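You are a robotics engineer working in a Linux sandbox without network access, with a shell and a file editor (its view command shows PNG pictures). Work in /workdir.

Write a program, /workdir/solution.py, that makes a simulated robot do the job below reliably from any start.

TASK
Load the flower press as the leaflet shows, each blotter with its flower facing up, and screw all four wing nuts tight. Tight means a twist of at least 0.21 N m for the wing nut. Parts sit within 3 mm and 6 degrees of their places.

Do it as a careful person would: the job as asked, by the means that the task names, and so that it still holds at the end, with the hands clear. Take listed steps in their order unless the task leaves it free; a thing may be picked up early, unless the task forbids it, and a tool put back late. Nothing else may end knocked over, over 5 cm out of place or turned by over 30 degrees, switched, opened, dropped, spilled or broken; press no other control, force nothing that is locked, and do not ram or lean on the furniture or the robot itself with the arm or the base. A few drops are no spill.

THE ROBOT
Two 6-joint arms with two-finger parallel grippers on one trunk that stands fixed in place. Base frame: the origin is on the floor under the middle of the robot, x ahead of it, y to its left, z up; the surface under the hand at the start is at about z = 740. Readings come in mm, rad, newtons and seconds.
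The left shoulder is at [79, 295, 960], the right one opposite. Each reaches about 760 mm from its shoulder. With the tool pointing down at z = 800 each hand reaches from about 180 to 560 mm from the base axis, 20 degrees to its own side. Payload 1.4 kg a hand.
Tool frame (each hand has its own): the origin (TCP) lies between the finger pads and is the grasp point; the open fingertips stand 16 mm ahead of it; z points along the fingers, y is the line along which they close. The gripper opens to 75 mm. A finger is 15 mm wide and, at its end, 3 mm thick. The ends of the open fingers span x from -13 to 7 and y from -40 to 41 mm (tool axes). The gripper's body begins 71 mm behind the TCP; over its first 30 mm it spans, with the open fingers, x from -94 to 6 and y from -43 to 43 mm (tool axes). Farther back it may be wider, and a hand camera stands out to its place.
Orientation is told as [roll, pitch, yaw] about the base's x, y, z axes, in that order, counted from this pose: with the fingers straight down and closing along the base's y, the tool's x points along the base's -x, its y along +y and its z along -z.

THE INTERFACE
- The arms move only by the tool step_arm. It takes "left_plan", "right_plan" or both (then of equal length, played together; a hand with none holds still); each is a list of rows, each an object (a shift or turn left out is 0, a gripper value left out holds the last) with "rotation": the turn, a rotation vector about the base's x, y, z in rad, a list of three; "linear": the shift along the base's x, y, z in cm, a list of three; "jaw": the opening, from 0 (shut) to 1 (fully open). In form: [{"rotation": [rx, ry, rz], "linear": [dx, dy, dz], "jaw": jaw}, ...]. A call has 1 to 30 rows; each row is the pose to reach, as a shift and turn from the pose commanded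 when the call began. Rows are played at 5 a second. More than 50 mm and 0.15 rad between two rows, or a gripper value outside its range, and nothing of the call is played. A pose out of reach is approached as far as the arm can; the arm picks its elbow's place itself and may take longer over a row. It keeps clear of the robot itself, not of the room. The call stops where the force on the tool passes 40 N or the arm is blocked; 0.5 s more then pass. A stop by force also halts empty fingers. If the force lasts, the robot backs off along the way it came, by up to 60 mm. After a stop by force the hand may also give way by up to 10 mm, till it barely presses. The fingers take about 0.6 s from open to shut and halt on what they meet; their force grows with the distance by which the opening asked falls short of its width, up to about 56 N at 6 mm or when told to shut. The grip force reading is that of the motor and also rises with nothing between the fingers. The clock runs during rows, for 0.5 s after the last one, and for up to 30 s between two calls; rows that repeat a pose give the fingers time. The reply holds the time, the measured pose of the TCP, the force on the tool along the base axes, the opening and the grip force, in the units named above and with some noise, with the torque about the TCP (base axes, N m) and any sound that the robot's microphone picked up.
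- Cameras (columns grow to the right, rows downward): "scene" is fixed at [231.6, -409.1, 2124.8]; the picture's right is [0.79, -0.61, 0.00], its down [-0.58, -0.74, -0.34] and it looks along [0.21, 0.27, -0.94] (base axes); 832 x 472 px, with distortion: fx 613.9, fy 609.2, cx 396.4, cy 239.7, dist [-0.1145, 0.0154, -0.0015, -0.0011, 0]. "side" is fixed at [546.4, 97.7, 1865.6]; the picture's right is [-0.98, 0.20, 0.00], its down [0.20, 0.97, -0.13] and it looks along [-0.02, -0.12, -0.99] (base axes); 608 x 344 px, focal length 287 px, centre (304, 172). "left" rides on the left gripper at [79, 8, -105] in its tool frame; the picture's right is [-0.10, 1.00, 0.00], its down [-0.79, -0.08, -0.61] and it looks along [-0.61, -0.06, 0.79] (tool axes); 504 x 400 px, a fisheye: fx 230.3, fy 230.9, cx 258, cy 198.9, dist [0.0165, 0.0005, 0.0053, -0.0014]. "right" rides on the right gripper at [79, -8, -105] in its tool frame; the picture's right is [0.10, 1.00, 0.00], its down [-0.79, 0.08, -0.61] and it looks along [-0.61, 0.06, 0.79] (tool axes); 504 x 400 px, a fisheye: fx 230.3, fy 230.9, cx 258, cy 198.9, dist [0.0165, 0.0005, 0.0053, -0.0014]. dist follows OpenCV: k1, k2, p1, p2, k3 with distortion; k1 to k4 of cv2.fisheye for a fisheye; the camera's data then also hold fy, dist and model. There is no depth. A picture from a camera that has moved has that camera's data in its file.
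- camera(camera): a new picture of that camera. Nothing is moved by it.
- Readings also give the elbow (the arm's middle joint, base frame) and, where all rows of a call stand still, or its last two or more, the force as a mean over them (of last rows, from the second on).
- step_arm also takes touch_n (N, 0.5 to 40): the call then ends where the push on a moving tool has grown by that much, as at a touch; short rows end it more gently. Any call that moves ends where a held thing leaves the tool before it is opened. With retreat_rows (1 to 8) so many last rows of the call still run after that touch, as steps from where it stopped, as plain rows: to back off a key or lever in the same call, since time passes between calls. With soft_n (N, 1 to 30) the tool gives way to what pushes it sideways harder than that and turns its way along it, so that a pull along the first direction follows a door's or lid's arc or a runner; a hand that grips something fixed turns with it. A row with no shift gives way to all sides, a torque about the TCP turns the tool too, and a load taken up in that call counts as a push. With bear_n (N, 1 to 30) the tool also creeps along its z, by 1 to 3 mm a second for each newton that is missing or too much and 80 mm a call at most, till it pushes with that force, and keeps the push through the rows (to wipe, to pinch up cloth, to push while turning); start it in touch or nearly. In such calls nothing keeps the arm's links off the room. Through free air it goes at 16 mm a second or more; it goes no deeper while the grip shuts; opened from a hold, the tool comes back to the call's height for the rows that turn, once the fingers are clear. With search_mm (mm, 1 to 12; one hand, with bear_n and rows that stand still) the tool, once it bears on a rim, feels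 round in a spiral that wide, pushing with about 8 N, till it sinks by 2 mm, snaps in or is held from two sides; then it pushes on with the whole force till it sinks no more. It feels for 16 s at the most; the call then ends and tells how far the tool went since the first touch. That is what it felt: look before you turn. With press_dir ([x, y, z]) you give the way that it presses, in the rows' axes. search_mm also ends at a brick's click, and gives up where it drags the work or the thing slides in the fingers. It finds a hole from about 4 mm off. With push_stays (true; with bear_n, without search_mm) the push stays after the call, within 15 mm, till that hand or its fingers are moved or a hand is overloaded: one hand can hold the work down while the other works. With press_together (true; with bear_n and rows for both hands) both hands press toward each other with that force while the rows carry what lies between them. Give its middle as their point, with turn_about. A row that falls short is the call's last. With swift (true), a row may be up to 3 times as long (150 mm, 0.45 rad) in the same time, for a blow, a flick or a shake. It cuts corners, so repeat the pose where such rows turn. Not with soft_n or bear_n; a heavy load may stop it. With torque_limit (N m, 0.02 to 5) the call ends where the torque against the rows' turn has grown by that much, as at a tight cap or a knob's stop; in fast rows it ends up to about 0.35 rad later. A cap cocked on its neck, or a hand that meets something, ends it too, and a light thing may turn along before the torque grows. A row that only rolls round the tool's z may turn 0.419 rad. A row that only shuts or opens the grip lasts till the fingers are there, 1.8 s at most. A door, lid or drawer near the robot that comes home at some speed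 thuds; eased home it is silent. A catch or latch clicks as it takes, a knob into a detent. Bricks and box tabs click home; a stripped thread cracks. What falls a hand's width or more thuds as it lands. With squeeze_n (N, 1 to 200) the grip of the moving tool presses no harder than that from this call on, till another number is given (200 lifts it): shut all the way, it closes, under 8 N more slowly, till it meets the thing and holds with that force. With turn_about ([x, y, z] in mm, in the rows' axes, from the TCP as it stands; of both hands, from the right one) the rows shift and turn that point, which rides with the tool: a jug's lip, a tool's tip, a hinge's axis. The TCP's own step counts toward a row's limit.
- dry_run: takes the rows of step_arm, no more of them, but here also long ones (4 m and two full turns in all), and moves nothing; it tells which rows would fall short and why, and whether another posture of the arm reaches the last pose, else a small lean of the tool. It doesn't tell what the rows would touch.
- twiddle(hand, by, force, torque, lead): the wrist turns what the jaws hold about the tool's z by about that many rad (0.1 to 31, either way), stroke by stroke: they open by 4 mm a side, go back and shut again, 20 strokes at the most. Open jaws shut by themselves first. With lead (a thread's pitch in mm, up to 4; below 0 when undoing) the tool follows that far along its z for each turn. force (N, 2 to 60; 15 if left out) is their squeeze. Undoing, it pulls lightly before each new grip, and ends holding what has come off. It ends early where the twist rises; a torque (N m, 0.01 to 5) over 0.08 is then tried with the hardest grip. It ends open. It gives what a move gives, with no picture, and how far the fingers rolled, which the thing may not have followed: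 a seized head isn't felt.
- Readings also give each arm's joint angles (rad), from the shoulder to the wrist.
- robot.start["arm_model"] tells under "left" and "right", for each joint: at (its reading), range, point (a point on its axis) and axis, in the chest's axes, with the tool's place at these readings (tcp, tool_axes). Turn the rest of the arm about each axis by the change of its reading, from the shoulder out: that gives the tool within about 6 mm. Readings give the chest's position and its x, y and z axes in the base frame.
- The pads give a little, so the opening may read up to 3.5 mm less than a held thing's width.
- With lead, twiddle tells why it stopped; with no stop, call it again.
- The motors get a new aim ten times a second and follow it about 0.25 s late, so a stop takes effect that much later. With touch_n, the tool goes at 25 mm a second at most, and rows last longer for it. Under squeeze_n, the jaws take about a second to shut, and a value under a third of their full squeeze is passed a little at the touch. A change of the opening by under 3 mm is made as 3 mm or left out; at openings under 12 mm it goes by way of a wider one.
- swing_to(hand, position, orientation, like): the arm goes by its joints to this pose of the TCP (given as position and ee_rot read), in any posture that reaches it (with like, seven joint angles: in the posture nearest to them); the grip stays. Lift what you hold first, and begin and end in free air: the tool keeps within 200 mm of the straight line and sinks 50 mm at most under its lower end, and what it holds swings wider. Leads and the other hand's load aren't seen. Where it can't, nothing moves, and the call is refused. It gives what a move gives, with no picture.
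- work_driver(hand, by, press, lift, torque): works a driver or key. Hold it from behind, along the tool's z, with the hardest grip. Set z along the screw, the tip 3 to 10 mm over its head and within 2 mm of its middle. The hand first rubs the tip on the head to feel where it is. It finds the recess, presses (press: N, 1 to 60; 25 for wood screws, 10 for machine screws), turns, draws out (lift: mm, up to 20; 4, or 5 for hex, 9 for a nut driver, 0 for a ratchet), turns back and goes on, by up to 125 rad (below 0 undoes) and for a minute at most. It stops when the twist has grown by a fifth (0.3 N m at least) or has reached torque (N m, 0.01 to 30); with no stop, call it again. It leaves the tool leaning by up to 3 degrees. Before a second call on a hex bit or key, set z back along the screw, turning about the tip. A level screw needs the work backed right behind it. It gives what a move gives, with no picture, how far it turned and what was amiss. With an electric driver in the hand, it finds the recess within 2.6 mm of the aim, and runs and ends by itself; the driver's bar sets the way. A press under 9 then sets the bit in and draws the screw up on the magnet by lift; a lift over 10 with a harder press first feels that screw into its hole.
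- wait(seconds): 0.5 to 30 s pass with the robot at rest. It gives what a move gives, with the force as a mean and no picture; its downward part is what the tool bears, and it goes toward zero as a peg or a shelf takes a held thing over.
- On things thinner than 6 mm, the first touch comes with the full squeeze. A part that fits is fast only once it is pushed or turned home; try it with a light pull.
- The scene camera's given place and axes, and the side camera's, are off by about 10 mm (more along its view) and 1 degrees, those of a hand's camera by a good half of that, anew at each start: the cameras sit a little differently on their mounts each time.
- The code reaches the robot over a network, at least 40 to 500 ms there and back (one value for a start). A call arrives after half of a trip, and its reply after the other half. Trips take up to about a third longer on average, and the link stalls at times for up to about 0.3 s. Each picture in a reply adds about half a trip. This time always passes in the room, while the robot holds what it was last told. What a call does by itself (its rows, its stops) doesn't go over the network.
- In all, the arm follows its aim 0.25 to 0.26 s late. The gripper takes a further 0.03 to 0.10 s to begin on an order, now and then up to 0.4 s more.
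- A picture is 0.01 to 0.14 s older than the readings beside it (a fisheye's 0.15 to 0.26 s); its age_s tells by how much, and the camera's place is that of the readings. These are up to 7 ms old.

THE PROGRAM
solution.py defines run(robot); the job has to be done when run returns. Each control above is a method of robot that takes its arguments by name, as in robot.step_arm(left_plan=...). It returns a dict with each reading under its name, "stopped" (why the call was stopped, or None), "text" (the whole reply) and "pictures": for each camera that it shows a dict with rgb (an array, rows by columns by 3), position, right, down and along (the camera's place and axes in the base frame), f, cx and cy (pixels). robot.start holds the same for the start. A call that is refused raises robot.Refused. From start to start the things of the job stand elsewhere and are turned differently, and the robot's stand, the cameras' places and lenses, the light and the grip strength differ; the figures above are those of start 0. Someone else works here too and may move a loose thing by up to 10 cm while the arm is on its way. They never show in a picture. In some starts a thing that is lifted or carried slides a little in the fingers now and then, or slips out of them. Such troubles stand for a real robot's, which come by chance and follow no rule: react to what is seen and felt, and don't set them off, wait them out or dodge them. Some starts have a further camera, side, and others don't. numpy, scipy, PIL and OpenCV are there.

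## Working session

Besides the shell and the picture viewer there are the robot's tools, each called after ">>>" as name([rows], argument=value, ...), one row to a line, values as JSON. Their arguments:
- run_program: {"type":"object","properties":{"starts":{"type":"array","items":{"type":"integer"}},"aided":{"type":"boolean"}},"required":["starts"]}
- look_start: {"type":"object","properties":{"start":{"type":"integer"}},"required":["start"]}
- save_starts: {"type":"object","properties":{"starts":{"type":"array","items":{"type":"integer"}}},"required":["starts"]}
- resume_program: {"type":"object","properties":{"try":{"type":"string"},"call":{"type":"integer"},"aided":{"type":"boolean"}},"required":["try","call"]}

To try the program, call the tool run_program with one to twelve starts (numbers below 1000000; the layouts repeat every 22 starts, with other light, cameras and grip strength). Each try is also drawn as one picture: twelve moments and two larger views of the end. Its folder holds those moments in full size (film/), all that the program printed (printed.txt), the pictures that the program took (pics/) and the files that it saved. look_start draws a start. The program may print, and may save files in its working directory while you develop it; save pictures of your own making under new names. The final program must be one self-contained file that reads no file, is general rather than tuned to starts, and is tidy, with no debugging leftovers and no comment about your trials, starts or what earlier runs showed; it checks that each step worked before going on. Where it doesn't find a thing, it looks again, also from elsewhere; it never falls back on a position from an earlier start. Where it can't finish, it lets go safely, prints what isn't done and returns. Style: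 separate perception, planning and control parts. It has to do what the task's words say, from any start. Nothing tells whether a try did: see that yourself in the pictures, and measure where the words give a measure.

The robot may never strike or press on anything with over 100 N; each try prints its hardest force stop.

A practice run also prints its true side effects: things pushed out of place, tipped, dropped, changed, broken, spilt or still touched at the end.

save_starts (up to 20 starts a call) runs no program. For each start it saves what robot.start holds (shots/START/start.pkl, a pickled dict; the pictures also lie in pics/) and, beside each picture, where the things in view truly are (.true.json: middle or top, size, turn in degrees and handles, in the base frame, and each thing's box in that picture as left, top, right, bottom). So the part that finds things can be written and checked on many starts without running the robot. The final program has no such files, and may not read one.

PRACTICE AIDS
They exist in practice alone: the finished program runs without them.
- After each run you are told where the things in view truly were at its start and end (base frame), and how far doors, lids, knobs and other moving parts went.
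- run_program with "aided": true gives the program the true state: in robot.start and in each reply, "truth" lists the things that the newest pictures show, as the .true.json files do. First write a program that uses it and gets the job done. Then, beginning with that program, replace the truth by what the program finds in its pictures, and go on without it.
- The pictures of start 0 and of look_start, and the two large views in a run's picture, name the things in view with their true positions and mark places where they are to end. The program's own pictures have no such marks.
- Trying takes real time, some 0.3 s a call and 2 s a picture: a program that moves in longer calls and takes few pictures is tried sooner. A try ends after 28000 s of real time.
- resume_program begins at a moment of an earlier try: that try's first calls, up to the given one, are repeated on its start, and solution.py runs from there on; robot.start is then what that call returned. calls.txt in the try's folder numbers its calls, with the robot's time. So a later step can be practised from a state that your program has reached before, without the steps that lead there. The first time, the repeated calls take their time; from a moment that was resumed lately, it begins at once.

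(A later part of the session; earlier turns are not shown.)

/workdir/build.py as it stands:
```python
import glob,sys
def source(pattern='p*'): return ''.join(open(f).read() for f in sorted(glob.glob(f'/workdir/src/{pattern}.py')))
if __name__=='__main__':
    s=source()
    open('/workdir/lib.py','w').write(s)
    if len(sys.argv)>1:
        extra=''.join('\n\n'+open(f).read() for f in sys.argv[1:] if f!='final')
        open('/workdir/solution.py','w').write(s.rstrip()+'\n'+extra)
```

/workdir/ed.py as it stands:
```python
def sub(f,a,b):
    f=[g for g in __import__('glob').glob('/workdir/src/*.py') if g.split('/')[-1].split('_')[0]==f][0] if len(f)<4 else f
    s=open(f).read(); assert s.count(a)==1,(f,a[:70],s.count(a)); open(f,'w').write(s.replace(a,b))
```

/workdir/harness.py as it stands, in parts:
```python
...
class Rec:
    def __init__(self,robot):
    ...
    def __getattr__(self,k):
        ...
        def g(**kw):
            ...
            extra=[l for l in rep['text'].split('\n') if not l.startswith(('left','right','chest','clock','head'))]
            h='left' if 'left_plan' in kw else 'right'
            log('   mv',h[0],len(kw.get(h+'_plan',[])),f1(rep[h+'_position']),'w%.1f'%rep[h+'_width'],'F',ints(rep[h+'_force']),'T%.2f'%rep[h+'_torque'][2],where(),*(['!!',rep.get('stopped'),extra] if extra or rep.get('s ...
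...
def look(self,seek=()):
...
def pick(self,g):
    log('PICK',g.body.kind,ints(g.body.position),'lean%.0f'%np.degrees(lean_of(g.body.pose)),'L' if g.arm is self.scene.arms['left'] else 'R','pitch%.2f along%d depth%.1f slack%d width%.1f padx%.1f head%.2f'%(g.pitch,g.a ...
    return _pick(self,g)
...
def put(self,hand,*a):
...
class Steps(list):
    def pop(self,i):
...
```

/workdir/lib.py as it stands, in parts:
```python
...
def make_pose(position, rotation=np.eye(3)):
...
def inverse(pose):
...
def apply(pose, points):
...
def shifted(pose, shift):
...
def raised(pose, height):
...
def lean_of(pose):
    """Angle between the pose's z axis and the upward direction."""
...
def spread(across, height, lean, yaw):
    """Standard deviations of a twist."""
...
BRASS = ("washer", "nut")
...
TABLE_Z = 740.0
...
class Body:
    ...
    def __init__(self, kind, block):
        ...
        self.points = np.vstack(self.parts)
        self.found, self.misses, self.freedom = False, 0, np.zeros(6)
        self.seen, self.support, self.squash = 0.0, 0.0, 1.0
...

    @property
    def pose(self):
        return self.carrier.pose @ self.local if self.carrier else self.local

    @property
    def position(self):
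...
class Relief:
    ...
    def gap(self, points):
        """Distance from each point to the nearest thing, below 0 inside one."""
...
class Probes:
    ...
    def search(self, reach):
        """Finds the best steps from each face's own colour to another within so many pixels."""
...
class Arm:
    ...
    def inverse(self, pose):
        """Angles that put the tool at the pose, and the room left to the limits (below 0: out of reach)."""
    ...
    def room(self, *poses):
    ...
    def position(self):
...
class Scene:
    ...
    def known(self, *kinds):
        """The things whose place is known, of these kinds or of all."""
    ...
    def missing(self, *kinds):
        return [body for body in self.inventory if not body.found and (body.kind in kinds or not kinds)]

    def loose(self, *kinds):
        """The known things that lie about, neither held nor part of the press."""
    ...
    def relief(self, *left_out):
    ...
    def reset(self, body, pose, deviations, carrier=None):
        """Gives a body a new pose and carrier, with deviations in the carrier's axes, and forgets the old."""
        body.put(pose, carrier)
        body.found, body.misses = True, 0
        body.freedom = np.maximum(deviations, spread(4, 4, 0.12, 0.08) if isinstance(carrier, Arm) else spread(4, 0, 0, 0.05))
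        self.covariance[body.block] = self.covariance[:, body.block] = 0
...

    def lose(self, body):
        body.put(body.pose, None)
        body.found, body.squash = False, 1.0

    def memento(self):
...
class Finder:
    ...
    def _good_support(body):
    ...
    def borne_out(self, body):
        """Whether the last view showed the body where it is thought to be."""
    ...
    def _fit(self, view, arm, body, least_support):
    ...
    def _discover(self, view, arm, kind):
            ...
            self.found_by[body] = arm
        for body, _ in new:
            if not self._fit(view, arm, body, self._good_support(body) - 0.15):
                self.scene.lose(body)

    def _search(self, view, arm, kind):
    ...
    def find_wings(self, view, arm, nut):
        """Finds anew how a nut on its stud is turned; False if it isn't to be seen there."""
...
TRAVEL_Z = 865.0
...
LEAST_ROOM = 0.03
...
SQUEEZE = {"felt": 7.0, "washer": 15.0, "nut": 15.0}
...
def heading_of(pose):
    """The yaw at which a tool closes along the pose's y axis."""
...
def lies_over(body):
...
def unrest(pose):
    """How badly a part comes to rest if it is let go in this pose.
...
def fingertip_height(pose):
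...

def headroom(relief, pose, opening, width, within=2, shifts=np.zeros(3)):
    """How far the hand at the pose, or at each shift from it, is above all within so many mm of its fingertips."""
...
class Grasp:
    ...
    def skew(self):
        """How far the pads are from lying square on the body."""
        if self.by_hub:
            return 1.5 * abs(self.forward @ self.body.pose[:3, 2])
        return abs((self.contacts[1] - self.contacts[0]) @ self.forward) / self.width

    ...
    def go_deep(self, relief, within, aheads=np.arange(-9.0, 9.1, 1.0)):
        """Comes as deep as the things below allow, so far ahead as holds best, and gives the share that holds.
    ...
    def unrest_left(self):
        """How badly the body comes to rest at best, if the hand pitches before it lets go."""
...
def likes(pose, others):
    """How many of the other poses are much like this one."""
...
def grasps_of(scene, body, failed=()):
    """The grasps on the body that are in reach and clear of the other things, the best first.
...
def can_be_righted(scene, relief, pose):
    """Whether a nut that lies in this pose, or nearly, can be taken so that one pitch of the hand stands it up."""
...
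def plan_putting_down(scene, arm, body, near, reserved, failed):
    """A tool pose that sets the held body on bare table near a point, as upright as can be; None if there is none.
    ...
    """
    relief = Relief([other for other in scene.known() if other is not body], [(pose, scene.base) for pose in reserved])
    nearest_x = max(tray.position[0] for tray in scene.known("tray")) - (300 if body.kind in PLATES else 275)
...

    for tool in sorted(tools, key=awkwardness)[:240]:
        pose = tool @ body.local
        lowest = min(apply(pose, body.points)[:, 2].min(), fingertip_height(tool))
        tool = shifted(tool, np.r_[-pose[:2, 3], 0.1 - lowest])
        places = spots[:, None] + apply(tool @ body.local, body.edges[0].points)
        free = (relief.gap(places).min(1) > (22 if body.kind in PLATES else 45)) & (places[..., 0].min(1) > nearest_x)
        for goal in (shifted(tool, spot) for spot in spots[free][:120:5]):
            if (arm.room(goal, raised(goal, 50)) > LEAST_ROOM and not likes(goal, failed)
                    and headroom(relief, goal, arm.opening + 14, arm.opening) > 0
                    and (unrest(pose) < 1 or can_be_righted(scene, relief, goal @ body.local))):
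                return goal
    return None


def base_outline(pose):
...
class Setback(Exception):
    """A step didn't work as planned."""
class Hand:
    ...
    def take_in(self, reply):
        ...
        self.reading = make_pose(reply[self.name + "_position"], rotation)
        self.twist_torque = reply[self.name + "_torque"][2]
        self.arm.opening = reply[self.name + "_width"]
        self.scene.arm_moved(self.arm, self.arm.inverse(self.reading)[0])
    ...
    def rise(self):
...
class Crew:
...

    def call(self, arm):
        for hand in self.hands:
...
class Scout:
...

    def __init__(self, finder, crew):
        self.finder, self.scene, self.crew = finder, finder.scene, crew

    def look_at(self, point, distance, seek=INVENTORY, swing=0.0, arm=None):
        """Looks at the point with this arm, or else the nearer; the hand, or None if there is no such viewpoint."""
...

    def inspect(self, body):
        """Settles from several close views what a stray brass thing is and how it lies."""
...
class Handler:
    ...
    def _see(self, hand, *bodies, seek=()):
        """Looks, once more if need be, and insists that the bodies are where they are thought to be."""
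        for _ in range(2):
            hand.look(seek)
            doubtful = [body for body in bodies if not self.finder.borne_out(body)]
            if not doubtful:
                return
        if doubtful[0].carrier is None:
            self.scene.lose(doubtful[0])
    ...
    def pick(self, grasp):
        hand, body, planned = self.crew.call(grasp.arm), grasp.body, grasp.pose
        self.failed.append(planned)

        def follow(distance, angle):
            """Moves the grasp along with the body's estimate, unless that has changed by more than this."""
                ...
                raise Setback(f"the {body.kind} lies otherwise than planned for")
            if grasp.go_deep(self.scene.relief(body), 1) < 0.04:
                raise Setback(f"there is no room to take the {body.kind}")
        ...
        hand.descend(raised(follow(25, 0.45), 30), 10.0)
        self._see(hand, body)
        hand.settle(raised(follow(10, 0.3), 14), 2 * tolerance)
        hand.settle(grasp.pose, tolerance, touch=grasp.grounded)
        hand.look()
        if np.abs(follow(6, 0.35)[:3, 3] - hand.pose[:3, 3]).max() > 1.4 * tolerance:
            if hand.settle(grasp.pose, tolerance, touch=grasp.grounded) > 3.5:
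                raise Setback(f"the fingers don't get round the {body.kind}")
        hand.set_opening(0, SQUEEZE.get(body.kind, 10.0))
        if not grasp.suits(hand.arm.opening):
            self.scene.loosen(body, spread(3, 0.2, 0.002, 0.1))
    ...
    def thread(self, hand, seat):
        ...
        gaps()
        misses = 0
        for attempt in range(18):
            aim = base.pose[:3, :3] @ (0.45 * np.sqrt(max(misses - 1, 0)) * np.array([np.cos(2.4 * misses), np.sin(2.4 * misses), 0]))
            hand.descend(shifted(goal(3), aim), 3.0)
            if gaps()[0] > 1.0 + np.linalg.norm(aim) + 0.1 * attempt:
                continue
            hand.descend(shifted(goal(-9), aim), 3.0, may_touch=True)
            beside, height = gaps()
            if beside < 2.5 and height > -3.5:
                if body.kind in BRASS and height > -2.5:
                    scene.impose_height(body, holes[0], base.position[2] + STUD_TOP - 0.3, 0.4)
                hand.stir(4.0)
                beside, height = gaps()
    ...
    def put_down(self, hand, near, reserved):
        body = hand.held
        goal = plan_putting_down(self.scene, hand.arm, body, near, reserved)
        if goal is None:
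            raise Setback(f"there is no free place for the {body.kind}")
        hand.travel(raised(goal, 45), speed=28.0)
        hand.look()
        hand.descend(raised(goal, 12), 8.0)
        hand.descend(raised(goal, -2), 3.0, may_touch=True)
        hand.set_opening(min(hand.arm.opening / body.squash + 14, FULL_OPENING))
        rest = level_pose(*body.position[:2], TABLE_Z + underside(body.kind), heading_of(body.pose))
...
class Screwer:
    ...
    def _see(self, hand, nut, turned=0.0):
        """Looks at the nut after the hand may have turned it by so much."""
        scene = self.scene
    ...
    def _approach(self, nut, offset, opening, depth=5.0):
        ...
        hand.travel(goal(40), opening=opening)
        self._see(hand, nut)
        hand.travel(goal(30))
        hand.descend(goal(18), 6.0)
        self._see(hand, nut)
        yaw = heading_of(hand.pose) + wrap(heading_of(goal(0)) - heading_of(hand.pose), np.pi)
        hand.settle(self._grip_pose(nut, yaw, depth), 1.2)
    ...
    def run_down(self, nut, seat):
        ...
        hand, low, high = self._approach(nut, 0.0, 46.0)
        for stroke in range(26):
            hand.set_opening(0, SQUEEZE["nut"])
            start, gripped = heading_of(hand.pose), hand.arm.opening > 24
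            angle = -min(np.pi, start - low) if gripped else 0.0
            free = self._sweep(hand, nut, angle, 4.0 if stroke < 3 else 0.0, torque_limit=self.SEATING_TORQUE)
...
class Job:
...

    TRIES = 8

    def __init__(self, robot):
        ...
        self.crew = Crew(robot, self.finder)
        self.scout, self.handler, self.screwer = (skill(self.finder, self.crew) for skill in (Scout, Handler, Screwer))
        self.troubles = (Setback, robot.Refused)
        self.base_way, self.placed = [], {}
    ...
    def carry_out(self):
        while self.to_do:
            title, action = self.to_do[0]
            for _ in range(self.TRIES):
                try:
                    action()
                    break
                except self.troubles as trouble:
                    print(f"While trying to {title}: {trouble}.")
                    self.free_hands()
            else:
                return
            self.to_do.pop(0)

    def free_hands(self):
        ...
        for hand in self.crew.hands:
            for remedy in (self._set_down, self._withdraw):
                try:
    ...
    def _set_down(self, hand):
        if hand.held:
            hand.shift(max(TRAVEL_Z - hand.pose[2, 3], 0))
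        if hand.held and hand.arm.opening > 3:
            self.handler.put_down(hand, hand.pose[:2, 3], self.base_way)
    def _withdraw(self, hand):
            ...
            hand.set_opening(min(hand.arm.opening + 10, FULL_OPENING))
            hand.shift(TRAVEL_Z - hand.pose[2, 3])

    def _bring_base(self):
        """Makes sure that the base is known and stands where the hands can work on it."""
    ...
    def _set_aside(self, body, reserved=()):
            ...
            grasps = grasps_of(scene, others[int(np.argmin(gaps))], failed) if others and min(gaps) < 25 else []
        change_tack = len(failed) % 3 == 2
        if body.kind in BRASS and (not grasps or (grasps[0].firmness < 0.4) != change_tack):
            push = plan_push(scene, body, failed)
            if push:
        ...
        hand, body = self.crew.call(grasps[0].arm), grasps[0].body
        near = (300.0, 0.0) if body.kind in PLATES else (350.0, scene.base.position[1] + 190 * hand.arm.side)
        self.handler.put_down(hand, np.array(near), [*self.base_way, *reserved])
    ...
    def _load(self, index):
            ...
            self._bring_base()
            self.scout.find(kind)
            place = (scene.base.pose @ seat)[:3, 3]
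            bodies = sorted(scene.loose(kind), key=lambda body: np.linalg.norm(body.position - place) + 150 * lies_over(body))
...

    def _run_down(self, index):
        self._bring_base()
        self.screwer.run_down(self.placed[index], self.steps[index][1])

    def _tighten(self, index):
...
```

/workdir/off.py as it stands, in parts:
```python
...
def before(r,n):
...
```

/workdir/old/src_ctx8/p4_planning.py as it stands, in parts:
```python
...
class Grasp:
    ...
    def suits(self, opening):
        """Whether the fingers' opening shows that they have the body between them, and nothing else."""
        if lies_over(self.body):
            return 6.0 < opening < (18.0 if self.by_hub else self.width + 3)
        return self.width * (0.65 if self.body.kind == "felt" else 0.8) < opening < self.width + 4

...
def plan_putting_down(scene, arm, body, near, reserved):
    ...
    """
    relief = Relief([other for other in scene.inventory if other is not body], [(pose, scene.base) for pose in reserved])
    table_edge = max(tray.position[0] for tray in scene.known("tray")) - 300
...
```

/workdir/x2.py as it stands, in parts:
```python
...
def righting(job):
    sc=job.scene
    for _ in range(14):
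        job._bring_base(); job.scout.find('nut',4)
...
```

View /workdir/v/a.png

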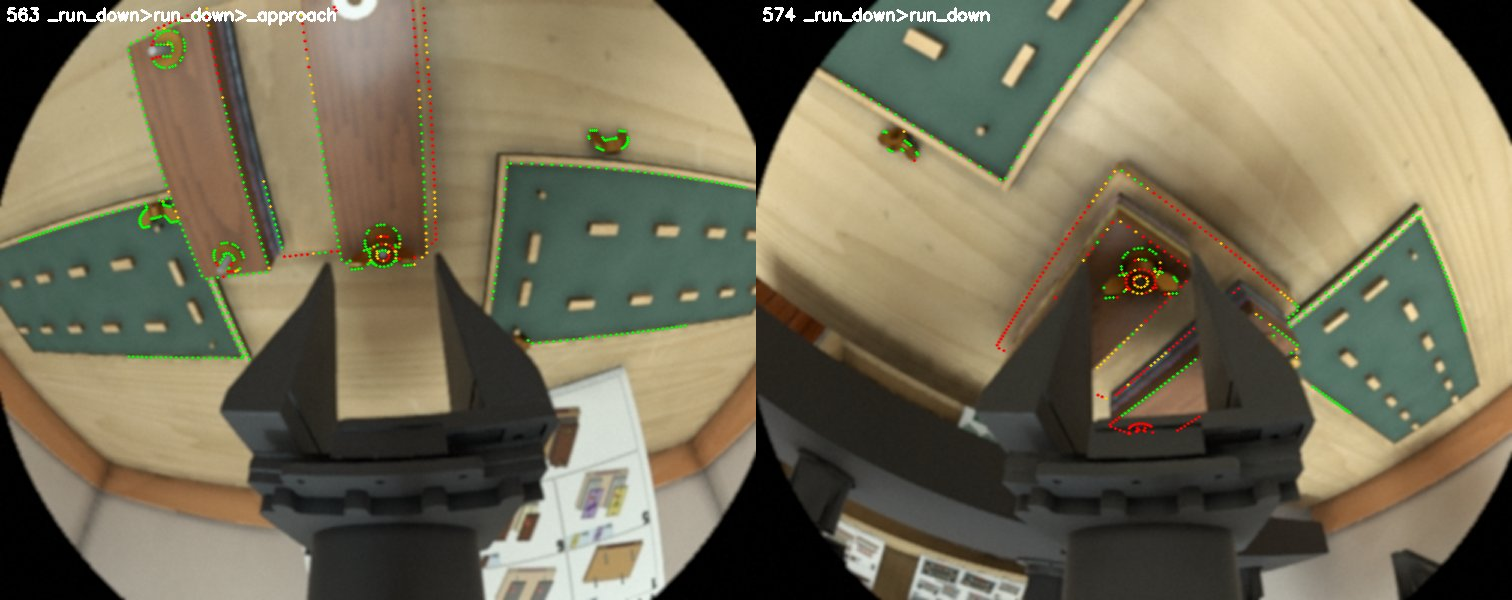

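```bash
cd /workdir && cat > e3.py <<'E'
from ed import sub
sub('p4','for other in scene.known() if other is not body], [(pose','for other in scene.inventory if other is not body], [(pose')
sub('p4','''        if self.by_hub:
            return 6.0 < opening < 18.0
''','''        if lies_over(self.body):
            return 6.0 < opening < (18.0 if self.by_hub else self.width + 3)
''')
sub('p4','''    for tool in sorted(tools, key=awkwardness)[:240]:
        pose = tool @ body.local
        lowest = min(apply(pose, body.points)[:, 2].min(), fingertip_height(tool))
        tool = shifted(tool, np.r_[-pose[:2, 3], 0.1 - lowest])
''','''    second_best = None
    for tool in sorted(tools, key=awkwardness)[:240]:
        pose = tool @ body.local
        tool = shifted(tool, np.r_[-pose[:2, 3], 0.1 - lowest_point(tool, body)])
''')
sub('p4','''            if (arm.room(goal, raised(goal, 50)) > LEAST_ROOM and not likes(goal, failed)
                    and headroom(relief, goal, arm.opening + 14, arm.opening) > 0
                    and (unrest(pose) < 1 or can_be_righted(scene, relief, goal @ body.local))):
                return goal
    return None
''','''            if (arm.room(goal, raised(goal, 50)) > LEAST_ROOM and not likes(goal, failed)
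                    and headroom(relief, goal, arm.opening + 14, arm.opening) > 0):
                if unrest(pose) < 1 or body.kind != "nut" or can_be_righted(scene, relief, goal @ body.local):
                    return goal
                second_best = goal if second_best is None else second_best
    return second_best
''')
sub('p4','''def headroom(relief''','''def lowest_point(tool, body):
    """The height of the fingertips or of the body that they hold, whichever is lower, with the tool at this pose."""
    return min(apply(tool @ body.local, body.points)[:, 2].min(), fingertip_height(tool))


def headroom(relief''')
# ---- strayed
sub('p1','''        self.found, self.misses, self.freedom = False, 0, np.zeros(6)''','''        self.found, self.strayed, self.misses, self.freedom = False, False, 0, np.zeros(6)''')
sub('p3','''        return [body for body in self.inventory if not body.found and (body.kind in kinds or not kinds)]
''','''        """The things whose place isn't known, first those that have strayed from a hand or from the press."""
        bodies = [body for body in self.inventory if not body.found and (body.kind in kinds or not kinds)]
        return sorted(bodies, key=lambda body: not body.strayed)
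''')
sub('p3','''        body.found, body.misses = True, 0
''','''        body.found, body.misses = True, 0
''')
sub('p3','''    def lose(self, body):
        body.put(body.pose, None)
''','''    def lose(self, body):
        body.strayed = body.carrier is not None
        body.put(body.pose, None)
''')
sub('p3b','''        for body, _ in new:
            if not self._fit(view, arm, body, self._good_support(body) - 0.15):
                self.scene.lose(body)
''','''        for body, _ in new:
            body.found = self._fit(view, arm, body, self._good_support(body) - 0.15)
''')
# ---- skills
sub('p6','''    def inspect(self, body):''','''    def confirm(self, hand, body):
        """Whether the body is where it is thought to be, as seen from where the hand is or else from other sides."""
        hand.look()
        for swing in (0.0, 0.7, -0.7):
            if not self.finder.borne_out(body):
                self.look_at(body.position, 110, (), swing)
        return self.finder.borne_out(body)

    def inspect(self, body):''')
sub('p6','''    def __init__(self, finder, crew):
        self.finder, self.scene, self.crew = finder, finder.scene, crew
        self.failed = []
''','''    def __init__(self, scout):
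        self.scout, self.finder, self.scene, self.crew = scout, scout.finder, scout.scene, scout.crew
        self.failed = []
''')
sub('p6','''        self.failed.append(planned)
''','''        self.failed.append(planned)
        self.finder.inspected.pop(body, None)
''')
sub('p6','grasp.go_deep(self.scene.relief(body), 1) < 0.04','grasp.go_deep(self.scene.relief(body), 1, [grasp.ahead]) < 0.04')
sub('p6','''        try:
            self._see(hand, body)
        except Setback:
            scene.lose(body)
            raise
''','''        if not self.scout.confirm(hand, body):
            scene.lose(body)
            raise Setback(f"the {body.kind} isn't to be seen on the press")
''')
sub('p6','''        goal = plan_putting_down(self.scene, hand.arm, body, near, reserved)
        if goal is None:
            raise Setback(f"there is no free place for the {body.kind}")
        hand.travel(raised(goal, 45), speed=28.0)
        hand.look()
        hand.descend(raised(goal, 12), 8.0)
        hand.descend(raised(goal, -2), 3.0, may_touch=True)
''','''        goal = plan_putting_down(self.scene, hand.arm, body, near, reserved, self.failed)
        if goal is None:
            raise Setback(f"there is no free place for the {body.kind}")
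        self.failed.append(goal)
        hand.travel(raised(goal, 45), speed=28.0)
        hand.look()
        goal = raised(goal, TABLE_Z - lowest_point(goal, body))
        hand.descend(raised(goal, 12), 8.0)
        hand.descend(raised(goal, -3), 3.0, may_touch=True)
        if np.linalg.norm(hand.pose[:3, 3] - goal[:3, 3]) > 12:
            raise Setback(f"the {body.kind} doesn't come down on the table")
        self.failed.pop()
''')
sub('p6','''    def __init__(self, finder, crew):
        self.finder, self.scene, self.crew = finder, finder.scene, crew

    def _axis(''','''    def __init__(self, scout):
        self.scout, self.finder, self.scene, self.crew = scout, scout.finder, scout.scene, scout.crew

    def _axis(''')
sub('p6','''        """Looks at the nut after the hand may have turned it by so much."""''','''        """Looks at the nut after the hand may have turned it by so much; False if shade hides both it and the press."""''')
sub('p6','''        for _ in range(2):
            hand.look()
            if self.finder.borne_out(scene.base) and (self.finder.borne_out(nut) or self.finder.find_wings(hand.view, hand.arm, nut)):
                return
        raise Setback("the nut isn't to be seen on its stud")
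''','''        hand.look()
        if not scene.base.found:
            raise Setback("the press isn't where it should be")
        finder = self.finder
        return finder.borne_out(scene.base) | (finder.borne_out(nut) or finder.find_wings(hand.view, hand.arm, nut))
''')
sub('p6','''        self._see(hand, nut)
        hand.travel(goal(30))
        hand.descend(goal(18), 6.0)
        self._see(hand, nut)
''','''        if not self._see(hand, nut) and not self.scout.confirm(hand, self.scene.base):
            self.scene.lose(self.scene.base)
            raise Setback("the press isn't where it should be")
        self.crew.call(arm).travel(goal(30), opening=opening)
        hand.descend(goal(18), 6.0)
        self._see(hand, nut)
''')
sub('p6','''        for stroke in range(26):
            hand.set_opening(0, SQUEEZE["nut"])
            start, gripped = heading_of(hand.pose), hand.arm.opening > 24
''','''        misses = 0
        for stroke in range(26):
            hand.set_opening(0, SQUEEZE["nut"])
            start, gripped = heading_of(hand.pose), hand.arm.opening > 24
            misses = 0 if gripped else misses + 1
            if misses == 3:
                hand.set_opening(46.0)
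                hand.rise()
                if not self.scout.confirm(hand, nut):
                    self.scene.lose(nut)
                raise Setback("the fingers don't meet the nut's wings")
''')
# ---- job
sub('p7','''    TRIES = 8
''','''    TRIES, PATIENCE = 24, 1500.0
''')
sub('p7','''        self.scout, self.handler, self.screwer = (skill(self.finder, self.crew) for skill in (Scout, Handler, Screwer))
''','''        self.scout = Scout(self.finder, self.crew)
        self.handler, self.screwer = Handler(self.scout), Screwer(self.scout)
''')
sub('p7','''        while self.to_do:
            title, action = self.to_do[0]
            for _ in range(self.TRIES):
                try:
                    action()
                    break
                except self.troubles as trouble:
                    print(f"While trying to {title}: {trouble}.")
                    self.free_hands()
            else:
                return
            self.to_do.pop(0)
''','''        while self.to_do and self._persist(*self.to_do[0]):
            self.to_do.pop(0)

    def _persist(self, title, action):
        """Tries a step until it works, so many times and for so many seconds at most."""
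        deadline = self.crew.clock + self.PATIENCE
        for _ in range(self.TRIES):
            try:
                action()
                return True
            except self.troubles as trouble:
                print(f"While trying to {title}: {trouble}.")
                self.free_hands()
            if self.crew.clock > deadline:
                break
        return False
''')
sub('p7','for remedy in (self._set_down, self._withdraw):','for remedy in [self._set_down] * 3 + [self._withdraw]:')
sub('p7','''            hand.shift(max(TRAVEL_Z - hand.pose[2, 3], 0))
''','''            hand.rise()
''')
sub('p7','''            hand.shift(TRAVEL_Z - hand.pose[2, 3])

    def _bring_base''','''            hand.rise()

    def _bring_base''')
sub('p7','''        change_tack = len(failed) % 3 == 2
        if body.kind in BRASS and (not grasps or (grasps[0].firmness < 0.4) != change_tack):
''','''        hemmed_in = scene.relief(body).gap(apply(body.pose, body.points)).min() < 12
        change_tack = len(failed) % 3 == 2
        if body.kind in BRASS and (not grasps or hemmed_in and (grasps[0].firmness < 0.4) != change_tack):
''')
sub('p7','''(350.0, scene.base.position[1] + 190 * hand.arm.side)''','''(330.0, scene.base.position[1] + 210 * hand.arm.side)''')
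sub('p7','''            self.scout.find(kind)
            place''','''            strays = sum(body.strayed for body in scene.missing(kind))
            self.scout.find(kind, max(len(scene.loose(kind)) + strays, 1))
            place''')
sub('p7','''    def _run_down(self, index):
''','''    def _run_down(self, index):
        if self.placed[index].carrier is not self.scene.base:
            self._load(index)
''')
sub('p5','''        self.twist_torque = reply[self.name + "_torque"][2]
''','''        self.clock, self.twist_torque = reply["clock"], reply[self.name + "_torque"][2]
''')
sub('p5','''    def call(self, arm):''','''    @property
    def clock(self):
        return max(hand.clock for hand in self.hands)

    def call(self, arm):''')
sub('harness.py',"'pitch%.2f along%d depth%.1f slack%d width%.1f padx%.1f head%.2f'%(g.pitch,g.along,g.depth,g.slack,g.width,g.pad_x,heading_of(g.pose))","'pitch%.2f along%d lift%.1f firm%.2f slack%d width%.1f ahead%.0f head%.2f'%(g.pitch,g.along,g.lift,g.firmness,g.slack,g.width,g.ahead,heading_of(g.pose)),'HUB'*int(g.by_hub),'gr'*int(g.grounded)")
sub('harness.py',"""            h='left' if""","""            extra+=[v for k2,v in rep.items() if 'out of reach' in k2]
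            h='left' if""")
E
PYTHONPATH=. python e3.py && python build.py && grep -n "self.finder, self.scene, self.crew" src/p6*; grep -n "def __init__(self, finder, crew)" src/p6*
```

```text
11:        self.finder, self.scene, self.crew = finder, finder.scene, crew
100:        self.scout, self.finder, self.scene, self.crew = scout, scout.finder, scout.scene, scout.crew
303:        self.scout, self.finder, self.scene, self.crew = scout, scout.finder, scout.scene, scout.crew
10:    def __init__(self, finder, crew):
```

```bash
cd /workdir && cat > e4.py <<'E'
from ed import sub
sub('p7','''                scene.reset(bodies[0], make_pose(place, bodies[0].pose[:3, :3]), spread(0.5, 2, 0.005, 0.01), scene.base)
''','''                place[2] = max(place[2], bodies[0].position[2] * (kind == "nut"))
                scene.reset(bodies[0], make_pose(place, bodies[0].pose[:3, :3]), spread(0.5, 2, 0.005, 0.01), scene.base)
''')
E
PYTHONPATH=. python e4.py; python build.py; cat > t2.py <<'E'
from off import *
import re
for s in (44,45,48,53,55,58):
    r='028_start%d'%s
    L=open(rundir(r)+'/trace.txt').read().split('\n'); done=0
    for i,l in enumerate(L):
        if 'PICK nut' in l and 'lean0' not in l and int(re.search(r'lean(\d+)',l)[1])>30:
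            n=[int(k.split()[0][1:]) for k in L[i:] if ' look ' in k][0]
            sc,fd,arm,view=before(r,n)
            for m in sc.inventory: m.strayed=False
            p=np.array(eval(re.search(r'\[.*?\]',l)[0])); b=min(sc.loose('nut'),key=lambda b:np.linalg.norm(b.position-p))
            t=time.time(); G=grasps_of(sc,b); t=time.time()-t
            o='%d #%d %s lean%.0f roll%.0f old:%s'%(s,n,p,np.degrees(lean_of(b.pose)),np.degrees(np.arcsin(b.pose[2,1])),re.search(r'pitch\S+',l)[0])
            if G:
                g=G[0]; o+=' | %d p%.2f lift%.1f ahead%.0f firm%.2f sl%d hub%d gr%d left%.2f %.1fs'%(len(G),g.pitch,g.lift,g.ahead,g.firmness,g.slack,g.by_hub,g.grounded,g.unrest_left(),t)
                b.local=inverse(g.pose)@b.pose; b.carrier=g.arm; g.arm.opening=g.width; t=time.time()
                goal=plan_putting_down(sc,g.arm,b,np.array([330,sc.base.position[1]+210*g.arm.side]),[],[])
                if goal is not None: o+=' put %s p%.2f y%.2f lean%.0f ok%d %.1fs'%(goal[:2,3].round(),np.arcsin(-goal[2,0]),heading_of(goal),np.degrees(lean_of(goal@b.local)),can_be_righted(sc,sc.relief(b),goal@b.local),time.time()-t)
            print(o); done+=1
            if done>=5: break
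E
OMP_NUM_THREADS=1 python t2.py
```

```text
44 #837 [647 -88 746] lean121 roll1 old:pitch0.66 | 10 p0.63 lift0.0 ahead1 firm0.82 sl13 hub1 gr0 left1.01 0.4s put [ 355. -242.] p0.66 y-0.00 lean121 ok1 0.1s
44 #863 [ 353 -194  746] lean88 roll6 old:pitch-0.30 | 342 p-0.36 lift2.6 ahead-3 firm1.00 sl13 hub0 gr1 left0.28 1.1s put [ 339. -240.] p0.90 y-0.00 lean16 ok0 0.1s
44 #875 [ 353 -195  747] lean92 roll10 old:pitch0.06 | 346 p-0.36 lift2.6 ahead-2 firm1.00 sl13 hub0 gr1 left0.34 1.1s put [ 355. -240.] p0.90 y-0.00 lean19 ok0 0.1s
44 #902 [ 361 -236  746] lean91 roll3 old:pitch-0.54 | 384 p-0.63 lift3.1 ahead-1 firm1.00 sl13 hub0 gr1 left0.06 1.1s put [ 354. -240.] p0.90 y-0.00 lean3 ok0 0.1s
44 #914 [ 361 -236  747] lean92 roll5 old:pitch0.54 | 382 p-0.63 lift3.0 ahead-2 firm1.00 sl13 hub0 gr1 left0.08 1.1s put [ 354. -240.] p0.90 y-0.00 lean5 ok0 0.1s
45 #748 [ 325 -203  746] lean92 roll1 old:pitch-0.54 | 312 p-0.63 lift3.2 ahead0 firm1.00 sl13 hub0 gr1 left0.07 1.0s put [ 339. -255.] p0.90 y-0.00 lean4 ok0 0.1s
48 #636 [543 113 751] lean91 roll3 old:pitch0.18 | 89 p0.18 lift0.0 ahead0 firm0.98 sl13 hub1 gr0 left1.02 0.7s put [317. 281.] p0.24 y-0.00 lean91 ok1 0.1s
48 #659 [351 196 747] lean91 roll17 old:pitch-0.42 | 348 p-0.63 lift2.9 ahead-1 firm1.00 sl13 hub0 gr1 left0.06 1.1s put [339. 210.] p0.90 y-0.00 lean3 ok0 0.1s
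48 #787 [583 193 747] lean89 roll20 old:pitch0.30 | 29 p0.27 lift0.0 ahead0 firm0.99 sl13 hub1 gr0 left1.02 0.6s put [328. 204.] p0.60 y0.26 lean89 ok1 0.1s
48 #810 [346 195 746] lean90 roll0 old:pitch-0.54 | 368 p-0.63 lift3.1 ahead0 firm1.00 sl13 hub0 gr1 left0.04 1.1s put [339. 210.] p0.90 y-0.00 lean2 ok0 0.1s
48 #823 [346 196 746] lean93 roll1 old:pitch0.66 | 364 p-0.72 lift3.2 ahead-1 firm1.00 sl13 hub0 gr1 left0.01 1.1s put [338. 210.] p0.90 y-0.00 lean0 ok0 0.1s
55 #55 [518  42 746] lean93 roll1 old:pitch0.66 | 41 p0.72 lift5.2 ahead0 firm1.00 sl13 hub0 gr1 left0.19 0.6s put [ 251. -115.] p-0.72 y-1.05 lean11 ok0 0.2s
```

```bash
cd /workdir && rm -f STOP && sed -i 's/for _ in range(14)/for _ in range(24)/' x2.py && ./stub.sh "tries=12,real=4500,sim=2400,stop='left felt',script=__import__('x2').script"
```

```text
(no output)
```

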